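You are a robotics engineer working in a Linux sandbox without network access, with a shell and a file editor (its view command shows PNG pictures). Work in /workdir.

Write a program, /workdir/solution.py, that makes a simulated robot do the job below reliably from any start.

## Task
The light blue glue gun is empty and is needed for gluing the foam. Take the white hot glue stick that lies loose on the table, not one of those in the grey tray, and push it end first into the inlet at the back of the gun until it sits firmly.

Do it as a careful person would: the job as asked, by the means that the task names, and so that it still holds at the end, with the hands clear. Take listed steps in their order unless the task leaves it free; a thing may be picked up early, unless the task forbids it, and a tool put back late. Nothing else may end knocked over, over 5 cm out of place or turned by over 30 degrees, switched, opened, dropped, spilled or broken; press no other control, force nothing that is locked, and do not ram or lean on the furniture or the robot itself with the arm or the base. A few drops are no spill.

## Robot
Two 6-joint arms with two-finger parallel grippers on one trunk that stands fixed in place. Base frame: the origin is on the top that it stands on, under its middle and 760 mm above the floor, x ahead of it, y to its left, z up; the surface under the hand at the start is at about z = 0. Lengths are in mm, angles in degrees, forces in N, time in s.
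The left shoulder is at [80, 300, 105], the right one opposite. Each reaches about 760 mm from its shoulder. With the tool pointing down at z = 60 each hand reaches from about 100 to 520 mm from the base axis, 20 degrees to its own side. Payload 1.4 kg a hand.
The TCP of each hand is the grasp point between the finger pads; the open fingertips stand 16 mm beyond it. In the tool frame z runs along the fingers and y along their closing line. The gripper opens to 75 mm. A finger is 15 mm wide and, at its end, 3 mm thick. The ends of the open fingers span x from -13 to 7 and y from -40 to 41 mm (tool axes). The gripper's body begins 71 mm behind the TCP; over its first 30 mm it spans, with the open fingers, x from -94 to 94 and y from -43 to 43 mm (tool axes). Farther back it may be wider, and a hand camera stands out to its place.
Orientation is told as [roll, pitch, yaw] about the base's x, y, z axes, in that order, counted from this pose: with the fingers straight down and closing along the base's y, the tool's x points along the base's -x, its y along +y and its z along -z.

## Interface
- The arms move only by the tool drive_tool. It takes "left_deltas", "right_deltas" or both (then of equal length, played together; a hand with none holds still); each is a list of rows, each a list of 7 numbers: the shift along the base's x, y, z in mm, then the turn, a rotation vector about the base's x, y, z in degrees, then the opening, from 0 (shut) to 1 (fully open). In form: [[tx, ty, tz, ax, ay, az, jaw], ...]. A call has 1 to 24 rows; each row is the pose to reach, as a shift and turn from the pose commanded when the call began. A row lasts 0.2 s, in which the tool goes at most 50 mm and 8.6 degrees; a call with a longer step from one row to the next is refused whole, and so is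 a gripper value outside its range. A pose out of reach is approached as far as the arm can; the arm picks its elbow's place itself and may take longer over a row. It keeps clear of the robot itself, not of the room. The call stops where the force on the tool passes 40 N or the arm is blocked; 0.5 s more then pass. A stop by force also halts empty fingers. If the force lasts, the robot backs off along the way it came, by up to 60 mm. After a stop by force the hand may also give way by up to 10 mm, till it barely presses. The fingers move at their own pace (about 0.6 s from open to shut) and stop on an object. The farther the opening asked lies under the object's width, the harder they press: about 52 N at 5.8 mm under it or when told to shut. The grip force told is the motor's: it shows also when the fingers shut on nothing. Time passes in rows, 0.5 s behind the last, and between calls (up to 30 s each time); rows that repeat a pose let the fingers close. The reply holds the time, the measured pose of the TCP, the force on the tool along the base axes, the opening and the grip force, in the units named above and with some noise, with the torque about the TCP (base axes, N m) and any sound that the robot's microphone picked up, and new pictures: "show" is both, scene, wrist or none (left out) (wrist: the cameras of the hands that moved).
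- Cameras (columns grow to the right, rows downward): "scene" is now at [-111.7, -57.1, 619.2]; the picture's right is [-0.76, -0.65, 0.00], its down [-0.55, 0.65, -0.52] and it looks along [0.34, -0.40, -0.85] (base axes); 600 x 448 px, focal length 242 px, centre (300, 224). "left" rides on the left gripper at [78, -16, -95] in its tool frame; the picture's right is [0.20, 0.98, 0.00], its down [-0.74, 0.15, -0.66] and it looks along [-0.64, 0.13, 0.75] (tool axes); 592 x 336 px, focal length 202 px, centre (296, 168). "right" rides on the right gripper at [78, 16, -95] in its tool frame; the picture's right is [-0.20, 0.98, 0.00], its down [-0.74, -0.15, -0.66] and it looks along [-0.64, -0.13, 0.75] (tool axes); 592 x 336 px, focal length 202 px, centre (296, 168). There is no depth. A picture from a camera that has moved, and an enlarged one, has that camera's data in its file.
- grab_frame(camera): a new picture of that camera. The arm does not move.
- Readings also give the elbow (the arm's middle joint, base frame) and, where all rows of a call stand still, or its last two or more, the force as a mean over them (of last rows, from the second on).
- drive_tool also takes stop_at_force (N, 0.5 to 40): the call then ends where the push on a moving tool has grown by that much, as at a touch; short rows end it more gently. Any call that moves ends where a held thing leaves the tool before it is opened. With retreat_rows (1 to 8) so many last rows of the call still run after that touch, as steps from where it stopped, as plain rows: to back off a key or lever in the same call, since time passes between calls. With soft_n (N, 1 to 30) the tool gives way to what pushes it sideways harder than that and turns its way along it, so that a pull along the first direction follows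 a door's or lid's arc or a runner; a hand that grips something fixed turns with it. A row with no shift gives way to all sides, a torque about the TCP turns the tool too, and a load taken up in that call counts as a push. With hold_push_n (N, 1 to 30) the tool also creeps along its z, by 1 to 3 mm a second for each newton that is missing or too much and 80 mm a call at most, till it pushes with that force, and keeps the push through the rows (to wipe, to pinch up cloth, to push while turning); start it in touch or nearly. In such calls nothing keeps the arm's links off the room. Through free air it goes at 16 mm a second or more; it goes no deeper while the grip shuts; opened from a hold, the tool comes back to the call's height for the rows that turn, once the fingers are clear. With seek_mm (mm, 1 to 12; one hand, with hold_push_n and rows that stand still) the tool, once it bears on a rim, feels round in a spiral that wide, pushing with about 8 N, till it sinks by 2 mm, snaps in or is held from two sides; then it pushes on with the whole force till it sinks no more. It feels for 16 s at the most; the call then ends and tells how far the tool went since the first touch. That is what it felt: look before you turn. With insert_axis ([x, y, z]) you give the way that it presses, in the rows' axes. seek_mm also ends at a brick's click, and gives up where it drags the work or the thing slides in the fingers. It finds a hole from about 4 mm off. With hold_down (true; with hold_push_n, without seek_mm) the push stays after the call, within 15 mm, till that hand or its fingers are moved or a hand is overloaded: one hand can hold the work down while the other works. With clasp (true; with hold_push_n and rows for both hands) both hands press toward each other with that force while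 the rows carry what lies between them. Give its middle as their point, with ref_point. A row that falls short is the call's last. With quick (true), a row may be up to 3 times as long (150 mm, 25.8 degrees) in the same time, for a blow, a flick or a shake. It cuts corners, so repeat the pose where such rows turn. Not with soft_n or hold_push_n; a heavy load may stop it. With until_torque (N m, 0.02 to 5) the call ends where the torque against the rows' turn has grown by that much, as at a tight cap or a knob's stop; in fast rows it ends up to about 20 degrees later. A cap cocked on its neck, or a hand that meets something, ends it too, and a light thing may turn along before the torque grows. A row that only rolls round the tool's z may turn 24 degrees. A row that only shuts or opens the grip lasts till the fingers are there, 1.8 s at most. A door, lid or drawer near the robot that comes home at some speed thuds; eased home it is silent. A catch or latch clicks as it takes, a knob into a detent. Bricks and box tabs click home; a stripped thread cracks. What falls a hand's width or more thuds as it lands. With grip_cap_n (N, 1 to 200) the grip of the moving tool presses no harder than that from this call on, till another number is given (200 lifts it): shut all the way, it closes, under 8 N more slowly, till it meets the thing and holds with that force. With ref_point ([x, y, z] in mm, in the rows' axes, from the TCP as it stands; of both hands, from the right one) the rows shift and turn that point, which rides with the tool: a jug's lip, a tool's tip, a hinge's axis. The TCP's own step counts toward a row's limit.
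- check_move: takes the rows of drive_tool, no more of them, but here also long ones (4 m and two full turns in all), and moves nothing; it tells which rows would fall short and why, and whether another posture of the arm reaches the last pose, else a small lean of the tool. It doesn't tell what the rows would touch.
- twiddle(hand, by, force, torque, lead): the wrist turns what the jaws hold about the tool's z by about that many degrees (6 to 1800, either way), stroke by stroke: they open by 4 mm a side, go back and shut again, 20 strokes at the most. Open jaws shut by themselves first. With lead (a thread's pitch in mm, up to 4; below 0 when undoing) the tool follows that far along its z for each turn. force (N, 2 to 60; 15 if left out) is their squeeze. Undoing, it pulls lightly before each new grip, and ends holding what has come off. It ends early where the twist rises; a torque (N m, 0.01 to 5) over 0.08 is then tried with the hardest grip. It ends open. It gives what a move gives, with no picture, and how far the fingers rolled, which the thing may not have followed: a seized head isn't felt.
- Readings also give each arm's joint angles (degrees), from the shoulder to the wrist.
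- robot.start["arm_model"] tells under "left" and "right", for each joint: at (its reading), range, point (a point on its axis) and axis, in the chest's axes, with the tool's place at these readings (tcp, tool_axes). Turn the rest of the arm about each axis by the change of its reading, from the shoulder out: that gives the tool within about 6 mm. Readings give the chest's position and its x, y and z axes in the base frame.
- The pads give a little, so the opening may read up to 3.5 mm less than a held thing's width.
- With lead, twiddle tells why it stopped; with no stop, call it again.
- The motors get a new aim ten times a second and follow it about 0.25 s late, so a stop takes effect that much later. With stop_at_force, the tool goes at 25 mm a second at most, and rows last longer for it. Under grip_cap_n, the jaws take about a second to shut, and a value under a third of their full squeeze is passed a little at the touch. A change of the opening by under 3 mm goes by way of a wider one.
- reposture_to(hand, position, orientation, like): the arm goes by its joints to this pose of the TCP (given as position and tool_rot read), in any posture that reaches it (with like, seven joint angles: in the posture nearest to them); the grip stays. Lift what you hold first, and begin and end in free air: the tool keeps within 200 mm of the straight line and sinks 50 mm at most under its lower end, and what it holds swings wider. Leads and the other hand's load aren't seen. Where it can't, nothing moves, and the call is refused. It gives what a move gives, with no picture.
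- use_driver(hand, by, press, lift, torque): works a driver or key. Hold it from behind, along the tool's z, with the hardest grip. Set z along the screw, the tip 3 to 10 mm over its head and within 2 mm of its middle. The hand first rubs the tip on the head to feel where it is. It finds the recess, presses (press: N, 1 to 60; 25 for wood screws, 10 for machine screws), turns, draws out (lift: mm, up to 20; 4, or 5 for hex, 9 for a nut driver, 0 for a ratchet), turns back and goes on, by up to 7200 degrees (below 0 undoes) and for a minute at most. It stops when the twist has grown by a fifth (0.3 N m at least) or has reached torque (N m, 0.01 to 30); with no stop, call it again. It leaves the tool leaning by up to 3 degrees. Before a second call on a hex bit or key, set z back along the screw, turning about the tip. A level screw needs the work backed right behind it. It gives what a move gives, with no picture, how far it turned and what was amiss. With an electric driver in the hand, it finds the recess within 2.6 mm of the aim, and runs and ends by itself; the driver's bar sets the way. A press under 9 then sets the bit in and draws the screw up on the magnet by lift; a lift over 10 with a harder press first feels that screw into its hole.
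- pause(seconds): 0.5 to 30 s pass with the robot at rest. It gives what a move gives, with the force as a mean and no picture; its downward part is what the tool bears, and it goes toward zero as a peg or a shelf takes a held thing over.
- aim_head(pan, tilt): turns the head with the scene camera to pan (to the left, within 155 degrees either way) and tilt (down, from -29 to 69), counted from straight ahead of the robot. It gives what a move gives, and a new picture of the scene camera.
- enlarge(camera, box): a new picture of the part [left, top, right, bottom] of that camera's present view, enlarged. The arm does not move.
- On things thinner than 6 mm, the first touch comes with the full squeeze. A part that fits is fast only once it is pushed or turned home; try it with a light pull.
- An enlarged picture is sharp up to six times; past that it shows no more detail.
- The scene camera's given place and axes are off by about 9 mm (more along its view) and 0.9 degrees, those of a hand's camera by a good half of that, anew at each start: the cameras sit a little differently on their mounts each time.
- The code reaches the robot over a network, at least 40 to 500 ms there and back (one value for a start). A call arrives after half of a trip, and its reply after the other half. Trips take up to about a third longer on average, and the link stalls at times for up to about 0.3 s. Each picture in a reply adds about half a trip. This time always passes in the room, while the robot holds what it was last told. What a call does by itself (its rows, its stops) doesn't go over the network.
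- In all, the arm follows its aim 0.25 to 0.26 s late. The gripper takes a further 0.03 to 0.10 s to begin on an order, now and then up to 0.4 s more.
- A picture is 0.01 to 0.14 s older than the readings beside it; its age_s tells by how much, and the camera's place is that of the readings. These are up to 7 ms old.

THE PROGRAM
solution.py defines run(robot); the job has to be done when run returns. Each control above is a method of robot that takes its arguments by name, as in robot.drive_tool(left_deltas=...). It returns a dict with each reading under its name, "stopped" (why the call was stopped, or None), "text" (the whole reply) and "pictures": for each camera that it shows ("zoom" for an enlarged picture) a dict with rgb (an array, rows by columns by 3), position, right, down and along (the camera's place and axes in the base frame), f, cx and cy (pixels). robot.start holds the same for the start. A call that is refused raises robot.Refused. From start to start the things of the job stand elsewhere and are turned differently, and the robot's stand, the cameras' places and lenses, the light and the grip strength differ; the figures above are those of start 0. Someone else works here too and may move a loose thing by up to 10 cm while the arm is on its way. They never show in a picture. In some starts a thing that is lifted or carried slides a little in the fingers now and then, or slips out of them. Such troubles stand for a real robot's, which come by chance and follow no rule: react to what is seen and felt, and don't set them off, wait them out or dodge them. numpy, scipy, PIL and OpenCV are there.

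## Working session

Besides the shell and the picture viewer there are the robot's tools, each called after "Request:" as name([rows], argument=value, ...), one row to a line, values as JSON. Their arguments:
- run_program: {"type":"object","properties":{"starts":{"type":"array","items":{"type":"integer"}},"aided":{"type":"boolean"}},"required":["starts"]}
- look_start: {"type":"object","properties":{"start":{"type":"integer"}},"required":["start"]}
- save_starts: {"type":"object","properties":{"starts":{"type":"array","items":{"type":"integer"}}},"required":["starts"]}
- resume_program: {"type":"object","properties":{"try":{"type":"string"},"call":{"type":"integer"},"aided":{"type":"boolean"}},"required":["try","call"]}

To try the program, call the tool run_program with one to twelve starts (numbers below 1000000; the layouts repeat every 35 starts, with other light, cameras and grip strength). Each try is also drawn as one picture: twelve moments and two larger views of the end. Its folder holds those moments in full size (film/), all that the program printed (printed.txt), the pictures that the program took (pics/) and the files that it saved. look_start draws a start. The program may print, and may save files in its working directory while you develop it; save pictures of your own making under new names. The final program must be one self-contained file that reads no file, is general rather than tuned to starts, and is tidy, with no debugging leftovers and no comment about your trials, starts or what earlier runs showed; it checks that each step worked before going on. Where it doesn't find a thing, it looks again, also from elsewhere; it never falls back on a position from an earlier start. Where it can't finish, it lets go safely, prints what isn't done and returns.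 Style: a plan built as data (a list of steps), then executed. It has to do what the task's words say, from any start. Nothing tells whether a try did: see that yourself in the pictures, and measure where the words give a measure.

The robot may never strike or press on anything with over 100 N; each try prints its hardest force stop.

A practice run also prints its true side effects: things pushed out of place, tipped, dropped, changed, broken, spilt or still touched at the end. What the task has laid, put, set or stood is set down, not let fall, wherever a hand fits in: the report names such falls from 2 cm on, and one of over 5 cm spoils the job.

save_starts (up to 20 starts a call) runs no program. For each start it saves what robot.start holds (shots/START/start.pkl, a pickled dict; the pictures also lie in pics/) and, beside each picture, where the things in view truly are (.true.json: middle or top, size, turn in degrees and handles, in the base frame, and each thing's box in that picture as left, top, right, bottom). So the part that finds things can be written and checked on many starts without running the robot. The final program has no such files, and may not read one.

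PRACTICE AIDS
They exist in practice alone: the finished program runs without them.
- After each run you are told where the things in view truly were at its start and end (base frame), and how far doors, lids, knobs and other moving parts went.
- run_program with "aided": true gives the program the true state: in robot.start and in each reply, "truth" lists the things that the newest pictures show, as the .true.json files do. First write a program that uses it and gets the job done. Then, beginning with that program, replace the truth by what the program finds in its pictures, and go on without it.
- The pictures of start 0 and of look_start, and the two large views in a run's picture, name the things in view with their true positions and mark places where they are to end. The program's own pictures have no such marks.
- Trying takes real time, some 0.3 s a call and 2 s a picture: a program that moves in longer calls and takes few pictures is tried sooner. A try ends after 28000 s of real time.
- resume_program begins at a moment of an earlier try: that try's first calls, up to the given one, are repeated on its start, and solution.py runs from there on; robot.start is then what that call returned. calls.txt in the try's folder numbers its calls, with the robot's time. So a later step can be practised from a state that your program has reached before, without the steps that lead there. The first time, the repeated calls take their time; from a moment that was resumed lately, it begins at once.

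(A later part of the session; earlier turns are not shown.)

View /workdir/my/m.png

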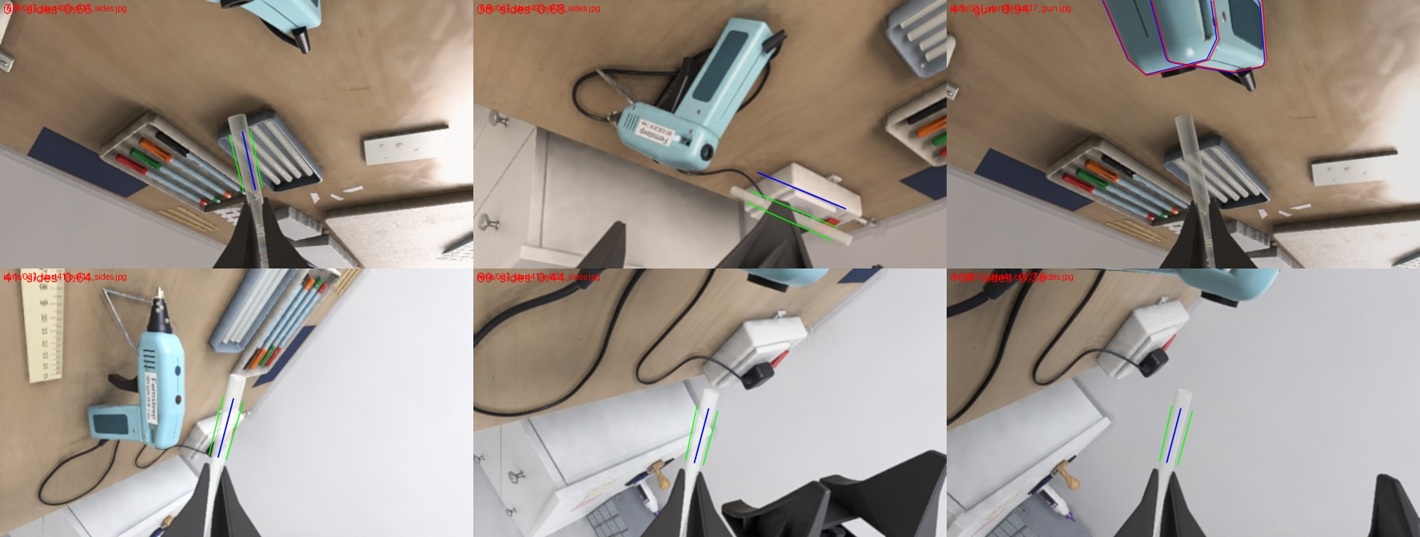

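```bash
cd /workdir && ls && wc -l kin.py vis.py gunfit.py fine.py plan.py main.py dev.py
```

```text
b.sh
ba.py
cat.sh
chk.py
chk2.py
data
dev.py
dv.py
e.py
ed.py
ex1.py
ex2.py
ex3.py
ex4.py
ex5.py
ex6.py
ex7.py
ex8.py
fine.py
fine_v1.py
fine_v2.py
gm.py
gunfit.py
kin.py
kin_old.py
lg.sh
lib0.py
lib1.py
lj.py
main.py
main_v1.py
main_v2.py
mont.py
my
ov.py
pics
plan.py
plan_v1.py
plan_v2.py
runs
sheet.py
shots
sm.py
solution.py
start0
survey.py
t.py
t2.py
t3.py
vis.py
x1.py
x2.py
   98 kin.py
   85 vis.py
  119 gunfit.py
  250 fine.py
  237 plan.py
  685 main.py
   89 dev.py
 1563 total
```

```bash
cd /workdir && cat main.py
```

```text
from plan import *
# ---------------------------------------------------------------- the robot
OPEN, PICK_GAP, HOLD_GAP, PUSH_GAP = 75.0, 22.0, 55.0, 30.0
GUN_MIDDLE = np.array([5, 0, -15.0])
GUN_CORNERS = np.array([(0, 0, 0), (40, 0, 22), (100, 0, 0), (7, 0, -95.0)])
PUSH_TRAVEL, PUSH_FORCE, MOST_FORCE = 36.0, 23.0, 33.0
HEAD_AIMS = [(-23, 55), (-55, 62), (20, 58)]
LOOKOUTS = [np.array([swing, -10, 85, 70, 0, 0.0]) for swing in (40, 0, -30)]
IN_HAND, IN_GUN = ('held', 'askew'), ('started', 'unchecked', 'seated')  # states of the stick, besides 'lying'
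SEARCH = [(0, 0), (0, 0), (0, 0.8), (0, -0.8), (0.8, 0), (-0.8, 0)]  # aims at the inlet, try by try
TABLE_PARTS = np.array([(290, -190, 0), (290, 200, 0)], float)


class Setback(Exception):
    """A step did not work: the hands withdraw and the plan is taken up again."""


def paced(poses, step):
    """Poses along a path, from its first pose on, no more than one row apart."""
    positions, turns = np.array([p[0] for p in poses]), Rot.from_matrix([p[1] for p in poses])
    effort = np.maximum(np.linalg.norm(np.diff(positions, axis=0), axis=1) / step,
                        np.degrees((turns[1:] * turns[:-1].inv()).magnitude()) / 6.5)
    marks = np.append(0, np.cumsum(effort + 1e-6))
    at = np.linspace(0, marks[-1], int(marks[-1]) + 2)
    return list(zip(np.stack([np.interp(at, marks, p) for p in positions.T], 1), Slerp(marks, turns)(at).as_matrix()))


class Arm:
    """One arm. Its poses are the readings plus the drift and skew that its camera has shown."""

    def __init__(self, job, side):
        self.job, self.side = job, side
        self.drift, self.skew = np.zeros(3), np.eye(3)
        self.jaw = OPEN
        self.stick = None  # tip and way of the held stick, in the tool frame
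        self.way_out = None  # the pose to go straight back to from close work
        self.lens = posed_in(self.read(), job.reading['pictures'][side])
        self.mount = np.zeros(3)

    def told(self, name):
        return np.array(self.job.reading[f'{self.side}_{name}'], float)

    def read(self):
        axes = Rot.from_euler('xyz', self.told('tool_rot'), degrees=True).as_matrix()
        return self.told('position'), axes @ np.diag([-1.0, 1.0, -1.0])

    def pose(self):
        position, axes = self.read()
        return position + self.drift, self.skew @ axes

    def as_read(self, pose):
        return pose[0] - self.drift, self.skew.T @ pose[1]

    def gap(self):
        return float(self.told('finger_gap'))

    def load(self):
        return NOTHING if self.stick is None else stick_balls(*self.stick)

    def balls(self):
        return arm_balls(self.side, inverse(self.side, *self.pose())[0], self.gap(), self.load())

    def eye(self):
        return place(self.pose(), CAMERA_AT[self.side])

    def posed(self, pic):
        """A picture of this hand's camera, placed as well as is known."""
        pic = posed_in(self.read(), pic)
        return posed_by(self.pose(), {**pic, 'position': pic['position'] + self.mount})

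    def correct(self, seen, real):
        """Takes up the error that makes this hand's camera see a pose other than the real one."""
        position = place(real, within(seen, self.pose()[0]))
        self.drift, self.skew = position - self.read()[0], real[1] @ seen[1].T @ self.skew

    def follow(self, poses, step=35, **options):
        """Drives through poses, given as readings; tells whether it got through with no stop."""
        path = paced([self.read(), *poses], step)
        for k in range(0, len(path) - 1, 22):
            (origin, axes), part = path[k], path[k + 1:k + 23]
            rows = [[*map(float, (*(p - origin), *turn_between(axes, a))), self.jaw / OPEN] for p, a in part]
            if self.job.call('drive_tool', **{self.side + '_deltas': rows + rows[-1:]}, **options)['stopped']:
                return False
            if np.linalg.norm(self.read()[0] - part[-1][0]) > 40:
                return False
        return True

    def move(self, pose, step=35, **options):
        return self.follow([self.as_read(pose)], step, **options)

    def reach(self, pose, step=20, within_mm=1.5, tries=3):
        """Goes straight to a pose, and again while the readings fall short of it."""
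        for _ in range(tries):
            if not self.move(pose, step):
                raise Setback(f'the {self.side} hand met something')
            if np.linalg.norm(self.pose()[0] - pose[0]) < within_mm:
                return
        if np.linalg.norm(self.pose()[0] - pose[0]) > 10:
            raise Setback(f'the {self.side} hand fell short')

    def swing(self, goal):
        """Goes to joint angles by a way that is clear of the gun and the other arm."""
        for _ in range(3):
            start = inverse(self.side, *self.read())[0]
            if np.abs(start - goal).max() < 3:
                return
            things = self.job.things(self.side) - [*self.drift, 0]
            path = find_way(self.side, start, goal, max(self.gap(), self.jaw), things, self.load())
            if path is None:
                break
            self.follow(zip(*forward(self.side, path)[:2]))
            if self.job.reading['stopped']:
                break
        if np.abs(inverse(self.side, *self.read())[0] - goal).max() > 8:
            raise Setback(f'the {self.side} arm found no free way')

    def head_for(self, pose):
        self.swing(np.clip(inverse(self.side, *self.as_read(pose))[0], LOWEST + 2, HIGHEST - 2))

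    def travel(self, pose):
        self.head_for(pose)
        self.reach(pose, within_mm=3, tries=2)

    def grip(self, jaw, shift=(0, 0, 0), **options):
        self.jaw = jaw
        rows = [[*map(float, shift), 0, 0, 0, jaw / OPEN]] * 4
        self.job.call('drive_tool', **{self.side + '_deltas': rows}, **options)
        return self.gap()

    def withdraw(self):
        """Backs out of close work, letting go of all but a carried stick."""
        if self.way_out is not None:
            if self.stick is None and self.jaw < PICK_GAP:
                self.grip(self.gap() + 22)
            self.move(self.way_out, step=15)
            self.way_out = None

    def park(self):
        self.withdraw()
        self.swing(PARKED)
        self.drift, self.skew = np.zeros(3), np.eye(3)


class Job:
    """The robot and what is known of gun and stick."""

    def __init__(self, robot):
        self.robot, self.reading = robot, robot.start
        self.head = robot.start['pictures']['scene']
        self.arms = {side: Arm(self, side) for side in BASE}
        self.gun = None
        self.stick_is = 'lying'
        self.ends = self.table = None  # the lying stick, and a picture of the table about it
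        self.pinch = None  # the readings with which the stick was picked up
        self.feeder = self.holder = self.pusher = None
        self.witness = None  # the camera that watches the inlet besides the feeding hand's own
        self.poor_eyes, self.tried = [], []
        self.depth, self.feeds, self.pushes = 0.0, 0, 0

    def call(self, control, **arguments):
        reply = getattr(self.robot, control)(**arguments)
        if 'left_position' in reply:
            self.reading = reply
        return reply

    def things(self, side):
        """Spheres for all that this arm has to keep clear of."""
        found = [self.arms[OTHER[side]].balls() + [0, 0, 0, 15]]
        if self.gun is not None:
            found.append(balls_at(self.gun, np.vstack([GUN_BODY, GUN_PARTS])))
        if self.stick_is in IN_GUN:
            found.append(balls_at(self.gun, stick_balls(self.depth * X, X)))
        return np.vstack(found)

    def look(self, camera, point, radius):
        """An enlarged picture of what lies about a point."""
        arm = self.arms.get(camera)
        whole = arm.posed(posed_by(arm.read(), arm.lens)) if arm else self.head
        size = np.array(whole['rgb'].shape[1::-1])
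        half = size * min(0.5, radius * scale_at(whole, point) / size[1])
        centre = np.clip(project(whole, point), half, size - half)
        box = [int(v) for v in (*(centre - half), *(centre + half))]
        pic = self.call('enlarge', camera=camera, box=box)['pictures']['zoom']
        return arm.posed(pic) if arm else pic

    def lookouts(self):
        """Whole pictures of the table from one place after another: (camera, picture)."""
        for pan, tilt in HEAD_AIMS:
            self.head = self.call('aim_head', pan=pan, tilt=tilt)['pictures']['scene']
            yield 'scene', self.head
        for side, arm in self.arms.items():
            for q in LOOKOUTS:
                arm.swing(q * [-np.sign(BASE[side][1]), 1, 1, 1, 1, 1])
                yield side, arm.posed(self.call('grab_frame', camera=side)['pictures'][side])
            arm.park()

    def sight_gun(self, camera, reach, still=False):
        """A picture of the gun, posed in the gun's own frame; None if the gun is not made out.

        What a camera sees that has stood still sets the gun's place; what a moved hand sees sets that arm's error."""
        pic = self.look(camera, place(self.gun, GUN_MIDDLE), 95 + 0.7 * reach)
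        share, seen = refine_gun(pic, self.gun, reach)
        if share < 0.55:
            return None
        if camera in self.arms and not still:
            self.arms[camera].correct(seen, self.gun)
        else:
            self.gun = standing(on_plane(pic, project(pic, seen[0]), INLET_HEIGHT), heading_of(seen[1][:, 0]))
        return posed_in(seen, pic)

    def backdrop(self, eyes, points):
        """How much of what lies behind the points, as seen from each eye, is not bare wood."""
        way = points - eyes[:, None]
        behind = points - way * points[:, 2:] / np.minimum(way[..., 2:], -1)
        return np.maximum(clutter(self.head, behind)[0], ~inside(self.head, project(self.head, behind))).mean(-1)

    def viewpoints(self, arm, points):
        """Poses for this hand to look at points from; those near a view that has failed cost more."""
        views = viewpoints(arm.side, arm.lens, points, max(arm.jaw, 8), arm.load())
        if not len(views.cost):
            raise Setback(f'the {arm.side} hand cannot look there')
        return views._replace(cost=views.cost + self.failed_from(views.eyes))

    def failed_from(self, eyes):
        return sum(3 * short_of(np.linalg.norm(eyes - eye, axis=-1) + 20, 150) for eye in self.poor_eyes)

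    def best_view(self, arm, points, wish):
        """A pose that shows points to a hand's camera; wish(viewpoints) adds the caller's cost."""
        views = self.viewpoints(arm, points)
        best = np.argmin(views.cost + obstructed(views, points, self.things(arm.side)) + wish(views))
        return views.position[best], views.axes[best]

    def view_like(self, arm, points, work, wish):
        """A view of points from a posture like that of the hand's work, where the arm's error is much the same."""
        wanted = inverse(arm.side, *work)[0]
        return self.best_view(arm, points, lambda views: wish(views.eyes) + views.eyes[:, 2] / 800
                              + (((views.q - wanted) / [50, 50, 50, 70, 80, 140]) ** 2).sum(-1))

    def face_gun(self, arm, view):
        """Takes a hand to a view of the gun, and there again if the gun shows the arm to be far off; gives the picture."""
        for reach in (55, 20):
            arm.head_for(view)
            pic = self.sight_gun(arm.side, reach)
            if pic is None:
                raise self.not_seen(arm.side, 'the gun is not where it was')
            if np.linalg.norm(arm.eye() - place(view, CAMERA_AT[arm.side])) < 25:
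                break
        return pic

    def take_bearings(self, arm, work):
        self.face_gun(arm, self.view_like(arm, place(self.gun, GUN_CORNERS), work, lambda eyes: -0.7 * self.sideways(eyes)))

    def close_in(self, arm, pose, back):
        """Comes up to a pose at the gun along the fingers, with a last look for the arm's error across the view."""
        arm.travel(shifted(pose, -back * Z))
        arm.way_out = arm.pose()
        share, seen = refine_gun(self.look(arm.side, place(self.gun, GUN_MIDDLE), 110), self.gun, 20)
        if share > 0.5:
            error, ray = pose[0] - place(seen, within(self.gun, pose[0])), unit(pose[0] - arm.eye())
            arm.drift = arm.drift + error - ray * (error @ ray)
        arm.reach(shifted(pose, -back / 2 * Z))
        arm.reach(pose, step=10)

    def sideways(self, eyes):
        """How much of the gun's side is seen from there, from 0 to 1; the side shows its pose best."""
        return np.minimum(1, np.abs(unit(within(self.gun, eyes) - GUN_MIDDLE)[..., 1]) / 0.6)

    def not_seen(self, camera, why):
        self.poor_eyes.append(self.arms[camera].eye() if camera in self.arms else self.head['position'])
        return Setback(why)


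# ---------------------------------------------------------------- the steps
def clear_view(job):
    for arm in sorted(job.arms.values(), key=lambda arm: arm.gap()):
        arm.withdraw()
    upper, lower = sorted(job.arms.values(), key=lambda arm: -arm.pose()[0][2])
    with suppress(Setback):  # the other arm may be in its way
        upper.park()
    lower.park()
    upper.park()


def check_cameras(job):
    """Finds how each hand's camera sits on its mount, from the open fingertips against two backgrounds."""
    for side, arm in job.arms.items():
        if not arm.mount.any() and arm.gap() > OPEN - 2:
            rgb = np.maximum(arm.lens['rgb'], job.call('grab_frame', camera=side)['pictures'][side]['rgb'])
            score, eye = camera_by_fingers({**arm.lens, 'rgb': rgb}, arm.gap())
            if score > 0.45:
                arm.mount = eye - arm.lens['position']


def find_gun(job):
    for camera, whole in job.lookouts():
        for near in gun_places(whole)[:4]:
            score, gun = fit_standing_gun(job.look(camera, near, 130), near)
            if score > 0.78:
                job.gun = gun
                if job.sight_gun(camera, 12) is not None:
                    return
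    raise Setback('the glue gun was not found')


def find_stick(job):
    for camera, whole in job.lookouts():
        for part in sorted(TABLE_PARTS, key=lambda part: np.linalg.norm(part - job.gun[0])):
            if not inside(whole, project(whole, part)):
                continue
            table = job.look(camera, part, 300)
            for _, middle, heading in stick_candidates(table, part, 330):
                ends = middle + np.outer([-0.5, 0.5], STICK_LEN * flat(heading))
                score, ends = loose_stick_score(job.look(camera, middle, 90), ends, 10)
                if score > 0.7:
                    job.ends, job.table = ends, table
                    return
    raise Setback('no loose glue stick was found')


def spot_stick(job, arm, ends):
    """Takes up the arm's error, which may be large, by where its camera sees the lying stick from afar."""
    middle, way = ends.mean(0), unit(ends[0] - ends[1])
    for score, at, heading in stick_candidates(job.look(arm.side, middle, 125), middle, 125):
< truncated lines 324-344 >
...on - 4 * Z, axes), step=4)
        if arm.pose()[0][2] > position[2] - 1.5 and position[2] < pose[0][2] + 16:
            return


def pick_up(job):
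    _, side, k, slant, out, roll = choose_pick(job.arms, job.ends, job.gun, job.table, job.tried)
    arm, ends = job.arms[side], job.ends[[k, 1 - k]]
    position, axes = picking_pose(*ends, slant, out, roll)
    job.tried.append((side, (position, axes)))
    arm.jaw = PICK_GAP
    arm.head_for(job.view_like(arm, ends, (position, axes), lambda eyes: -2 * unit(eyes - position)[:, 2]))
    spot_stick(job, arm, ends)
    arm.travel((position + 55 * Z, axes))
    arm.way_out = position + 55 * Z, axes
    centre_on_stick(job, arm, ends, 20, 8)
    arm.reach((position + 24 * Z, axes))
    centre_on_stick(job, arm, ends, 8, 4)
    arm.reach((position + 20 * Z, axes), within_mm=1)
    touch_table(arm, (position, axes))
    job.pinch = arm.read()
    arm.grip(0, -(2 + 12 * abs(np.sin(np.radians(roll)))) * Z)
    way = (ends[0] - ends[1]) @ arm.pose()[1] * [1, 0, 1]
    arm.stick = PICK_POINT + out * unit(way), unit(way)
    job.feeder, job.stick_is, job.feeds, job.poor_eyes = arm, 'held', 0, []
    arm.withdraw()
    check_grip(job)


def check_grip(job):
    if not 3.2 < job.feeder.gap() < 8:
        job.stick_is, job.feeder.stick = 'lying', None
        job.feeder.grip(PICK_GAP)
        raise Setback('the stick is not in the fingers')


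def choose_feeding(job):
    """The feeding hand's roll about the gun's axis, and a view of the inlet from well apart: (roll, pose).

    The view is one of the other hand, or None for the head's."""
    arm, head = job.feeder, job.head['position']
    points = place(job.gun, np.vstack([np.outer([-75, -50, -25, -8], X), GUN_CORNERS]))
    views = job.viewpoints(job.arms[OTHER[arm.side]], points)
    eyes = np.vstack([head, views.eyes])
    along = unit(points[2] - eyes) @ job.gun[1][:, 0]
    cost = np.append(job.failed_from(head) - 0.5, views.cost) + job.backdrop(eyes, points[:4])
    cost += 0.6 * along ** 2 / (1.05 - along ** 2) + 3 * np.minimum(along, 0) ** 2
    (feeding, filled), best = rate_feeding(arm, job.gun, *arm.stick, job.tried), []
    for k in np.nonzero(feeding < feeding.min() + 1.5)[0]:
        own_eye = place(along_bore(job.gun, *arm.stick, FEED_ROLLS[k], -8), CAMERA_AT[arm.side])
        apart = np.radians(angle_about_bore(job.gun, eyes) - angle_about_bore(job.gun, own_eye))
        things = np.vstack([filled[k], balls_at(job.gun, np.vstack([GUN_BODY, GUN_PARTS]))])
        each = cost + 1 / (np.sin(apart) ** 2 + 0.05)
        each += np.append(hidden(filled[k], head, points[2:]), obstructed(views, points[2:], things))
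        best.append((each.min() + 1.5 * feeding[k], FEED_ROLLS[k], each.argmin()))
    _, roll, k = min(best)
    return roll, (views.position[k - 1], views.axes[k - 1]) if k else None


def held_line(job):
    """Tip and way of the held stick in the gun's frame, by the arm's readings."""
    tip, way = job.feeder.stick
    pose = job.feeder.pose()
    return within(job.gun, place(pose, tip)), pose[1] @ way @ job.gun[1]


def gauge_stick(job, slip):
    """Notes how far the stick stands out of the fingers; gives the hand's picture and the stick's line in it."""
    check_grip(job)
    arm = job.feeder
    tip, way = arm.stick
    ends = place(arm.pose(), [tip, PICK_POINT + 12 * way])
    pic = job.look(arm.side, ends[0], 55)
    line = stick_line(pic, ends, 4, 6, slip)
    if line is None:
        raise Setback('the stick is not seen in the fingers')
    arm.stick = tip + way * ((line[0] - ends[0]) @ unit(ends[0] - ends[1])), way
    if not 37 < (arm.stick[0] - PICK_POINT) @ way < 63:
        job.stick_is = 'askew'
        raise Setback('the stick is held too near an end')
    return pic, line


def sight_stick(job, reach, lean, own_reach=None):
    """Takes up the feeding arm's error by where the stick is seen at the gun; tells how large it was across the axis.

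    With own_reach the hand is so near that its own camera sees the gun's back too."""
    arm, gap = job.feeder, -held_line(job)[0][0]
    own, held = gauge_stick(job, np.clip(gap - 6, 0, 10))
    pic = job.sight_gun(job.witness, 15, still=True)
    if pic is None:
        raise job.not_seen(job.witness, 'the gun is not where it was')
    tip, way = held_line(job)
    fingers = hand_balls(arm.side, 6)
    fingers[:, :3] = within(job.gun, place(arm.pose(), fingers[:, :3]))
    line = stick_line(pic, np.array([tip, tip - 90 * way]), reach, lean, 0 if own_reach else reach + 4, fingers)
    if line is None:
        raise job.not_seen(job.witness, 'the stick was not seen at the inlet')
    sightings = [(pic['position'], line)]
    if own_reach:
        share, seen = refine_gun(own, job.gun, own_reach)
        if share < 0.55:
            raise Setback('the hand does not see the inlet')
        sightings.append((within(seen, own['position']), within(seen, held)))
    real_tip, real_way = crossing(sightings, tip, way, max(reach, own_reach or 0), lean / 2)
    arm.correct(*((place(job.gun, t), job.gun[1] @ turn_onto(X, w)) for t, w in ((tip, way), (real_tip, real_way))))
    return np.linalg.norm((real_tip - tip)[1:])


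def aimed(job, x):
    """The feeding hand's pose that puts the stick on the gun's axis with its tip at x."""
    tip, way = job.feeder.stick
    axes = job.feeder.pose()[1]
    axes = turn_onto(axes @ way, job.gun[1][:, 0]) @ axes
    return place(job.gun, x * X) - axes @ tip, axes


def bring_stick(job):
    arm, job.feeds = job.feeder, job.feeds + 1
    if job.feeds > 3:
        job.stick_is = 'askew'
        raise Setback('it has to be taken anew')
    check_grip(job)
    job.take_bearings(arm, along_bore(job.gun, *arm.stick, choose_feeding(job)[0], -STANDOFF))
    gauge_stick(job, 14)
    roll, view = choose_feeding(job)
    far = along_bore(job.gun, *arm.stick, roll, -STANDOFF)
    job.tried.append((arm.side, far))
    arm.travel(far)
    arm.way_out, job.witness = far, OTHER[arm.side] if view else 'scene'
    if view:
        job.face_gun(job.arms[job.witness], view)


def line_up(job):
    for looks, x in (((24, 12), -15), ((7, 6, 25), -10), ((5, 4, 8), -5)):
        sight_stick(job, *looks)
        job.feeder.reach(aimed(job, x), step=8, within_mm=1)


def creep(job, aim, goal, step):
    """Feeds the stick along the axis, at an aim across it, till its tip is at goal or it is held up: (x, lag).

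    The witness watches the gun, which slides away if the stick meets the rim."""
    arm, lag, waited = job.feeder, 0.0, 0
    tip = held_line(job)[0]
    for _ in range(40):
        waited = waited + 1 if -2.5 < tip[0] < 4 and np.hypot(*(tip[1:] - aim)) > 0.5 and waited < 3 else 0
        wanted = tip[0] + (0.2 if waited else min(step, goal + 1 - tip[0]))
        position, axes = arm.pose()
        if not arm.move((position + job.gun[1] @ ([wanted, *aim] - tip), axes), step=3):
            raise Setback('the feeding hand was stopped')
        if wanted > 1 and not waited:
            job.sight_gun(job.witness, 0, still=True)
        tip = held_line(job)[0]
        lag = max(0.0, lag + wanted - tip[0]) * (wanted > -1)
        if tip[0] > goal or lag > 2 + step:
            break
    return tip[0], lag


def feed_in(job):
    arm = job.feeder
    for aim in SEARCH:
        if all(sight_stick(job, 4, 3, 6) > 2 for _ in range(2)):
            raise job.not_seen(job.witness, 'the stick is not seen where it must be')
        x, lag = creep(job, aim, 9, 1.5)
        if x > 7.5:
            break
        for _ in range(4):
            if held_line(job)[0][0] > -4:
                arm.move(aimed(job, -6), step=4)
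    else:
        raise job.not_seen(job.witness, 'the stick did not enter the inlet')
    job.depth, lag = creep(job, held_line(job)[0][1:], FREE_DEPTH - 2, 4)
    if job.depth < 18:
        raise Setback('the stick jammed in the inlet')
    job.stick_is, arm.stick = 'started', None
    arm.way_out = shifted(arm.pose(), -45 * Z)
    arm.grip(PICK_GAP, -lag * job.gun[1][:, 0])
    arm.withdraw()


def take_hold(job):
    """One hand pinches the gun's barrel, the other the stick; each pose is chosen anew once the arm's error is known."""
    def team(holder, pusher, holds):
        return choose_team(holder, pusher, holds, job.gun, job.depth, job.tried)

    arms, holds = list(job.arms.values()), holding_poses(job.gun)
    holder, pusher = job.holder, job.pusher = min(arms, arms[::-1], key=lambda pair: team(*pair, holds)[0])
    holder.jaw, pusher.jaw = HOLD_GAP, PUSH_GAP
    job.take_bearings(holder, team(holder, pusher, holds)[1])
    _, hold, push = team(holder, pusher, holds)
    job.tried.append((holder.side, hold))
    job.close_in(holder, hold, 60)
    if not 22 < holder.grip(0) < 30:
        raise Setback('the gun is not in the fingers')
    job.take_bearings(pusher, push)
    push = team(holder, pusher, [v[None] for v in hold])[2]
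    job.tried.append((pusher.side, push))
    job.close_in(pusher, push, 48)
    if not 3.2 < pusher.grip(0) < 8:
        job.stick_is = 'unchecked'
        raise Setback('the stick is not in the fingers')


def push_home(job):
    """Pushes along the gun's axis, holding the hand's line and turn against the load, then eases off.

    The force counts from the first millimetres on, which take up the joints' friction."""
    arm, axis = job.pusher, job.gun[1][:, 0]
    start, held = arm.pose(), job.holder.pose()[0]
    shift, twist, friction = np.zeros(3), np.eye(3), None
    for _ in range(25):
        position, axes = arm.pose()
        origin, force = start[0] + job.holder.pose()[0] - held, -arm.told('wrist_force')
        gone = (position - origin) @ axis
        friction = force @ axis if friction is None and gone > 2 else friction
        left = min(MOST_FORCE - np.linalg.norm(force), PUSH_FORCE + 4 * job.pushes - force @ axis + (friction or 0))
        if left < 0 or gone > PUSH_TRAVEL:
            break
        wanted = origin + (gone + np.clip(2 + left / 3, 3, 6)) * axis
        if not arm.move((wanted, start[1]), step=3):
            shift, twist = np.zeros(3), np.eye(3)
            break
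        shift, twist = shift + wanted - position, start[1] @ axes.T @ twist
    position, axes = arm.pose()
    if shift.any():
        arm.move((position - shift + (SEATED_DEPTH - job.depth) * 0.7 * axis, twist.T @ axes), step=8)
    for _ in range(6):
        if -arm.told('wrist_force') @ axis > 6:
            arm.move((arm.pose()[0] - 6 * axis, arm.pose()[1]), step=6)
    arm.way_out = shifted(arm.pose(), -45 * Z)
    job.stick_is, job.pushes = 'unchecked', job.pushes + 1


def measure_depth(pic):
    """Whether a picture posed in the gun's frame shows the stick in the inlet, and how deep; None where it can't tell."""
    score, line, _ = stick_sides(pic, -12 * X, -50 * X, 3, 6)
    if score < 0.55 or abs(unit(pic['position'] + 50 * X) @ X) > 0.72:
        return score >= 0.55, None
    tail, beyond = stick_end(pic, line[0], line[1] + 16 * unit(line[1] - line[0]), 14, 16)
    return True, STICK_LEN - 66 - beyond if tail > 0.42 else None


def side_views(job):
    """Pictures of gun and stick from one place after another: the head's, then those of the hands."""
    yield job.sight_gun('scene', 10)
    points = place(job.gun, np.vstack([np.outer([-70, -58, -40], X), GUN_CORNERS]))

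    def wish(views):
        along = unit(points[1] - views.eyes) @ job.gun[1][:, 0]
        return 6 * along ** 2 - 3 * job.sideways(views.eyes) + 3 * job.backdrop(views.eyes, points[:3])

    for arm in 2 * list(job.arms.values()):
        pic = job.face_gun(arm, job.best_view(arm, points, wish))
        job.poor_eyes.append(arm.eye())
        arm.park()
        yield pic


def check_depth(job):
    """The stick is seated if it is seen at its full depth, or if harder pushes bring it no deeper."""
    found, job.poor_eyes = [], []
    for pic in side_views(job):
        found += [] if pic is None else [measure_depth(pic)]
        if found and found[-1][1] is not None:
            break
    if not found:
        raise Setback('the gun is not where it was')
    if not any(seen for seen, _ in found):
        job.stick_is, job.pushes = 'lying', 0
        raise Setback('the stick is not in the gun')
    depth = found[-1][1]
    job.depth = SEATED_DEPTH - 4 if depth is None else depth
    if not job.pushes or job.depth < SEATED_DEPTH - (1.5, 4, 6)[min(job.pushes, 3) - 1]:
        job.stick_is = 'started'
        raise Setback('it is not seen at its full depth')
    job.stick_is = 'seated'


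def put_back(job):
    """Lays the held stick down where it was taken from."""
    check_grip(job)
    arm, (position, axes) = job.feeder, job.pinch
    arm.travel((position + 55 * Z, axes))
    touch_table(arm, (position - 8 * Z, axes))
    arm.stick, arm.way_out, job.stick_is = None, (position + 55 * Z, axes), 'lying'
    arm.park()


# ---------------------------------------------------------------- the plan
Step = namedtuple('Step', 'name act when')  # when: the states of the stick that call for the step
UNDONE = ('lying', 'held', 'askew', 'started', 'unchecked')
PLAN = [
    Step('clear the view', clear_view, UNDONE),
    Step('lay the stick down', put_back, ('askew',)),
    Step('check the hand cameras', check_cameras, ('lying',)),
    Step('find the glue gun', find_gun, UNDONE),
    Step('check the stick in the gun', check_depth, ('unchecked',)),
    Step('find the loose stick', find_stick, ('lying',)),
    Step('pick the stick up', pick_up, ('lying',)),
    Step('bring the stick behind the inlet', bring_stick, ('held',)),
    Step('line it up with the inlet', line_up, ('held',)),
    Step('feed it in', feed_in, ('held',)),
    Step('let go of it', clear_view, ('started',)),
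    Step('take hold of gun and stick', take_hold, ('started',)),
    Step('push the stick home', push_home, ('started',)),
    Step('let go of both', clear_view, ('unchecked',)),
    Step('find the gun again', find_gun, ('unchecked',)),
    Step('check that it sits firmly', check_depth, ('unchecked',)),
]
FINISH = [
    Step('clear the hands', clear_view, UNDONE),
    Step('lay the stick down', put_back, IN_HAND),
]
ROUNDS = 10


def execute(job, steps):
    """Runs the steps that the stick's state calls for, up to the first that fails."""
    for step in steps:
        try:
            if job.stick_is in step.when:
                step.act(job)
        except (Setback, job.robot.Refused) as trouble:
            print(f'Could not {step.name}: {trouble}.')
            return


def run(robot):
    job = Job(robot)
    for _ in range(ROUNDS):
        execute(job, PLAN)
    for step in FINISH:
        execute(job, [step])
    if job.stick_is == 'seated':
        print('Done: the stick sits firmly in the gun.')
    elif job.stick_is in IN_GUN:
        print('Not done: the stick is in the inlet, but it was not seen pushed home.')
    else:
        print('Not done: the stick is not in the gun.')
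```

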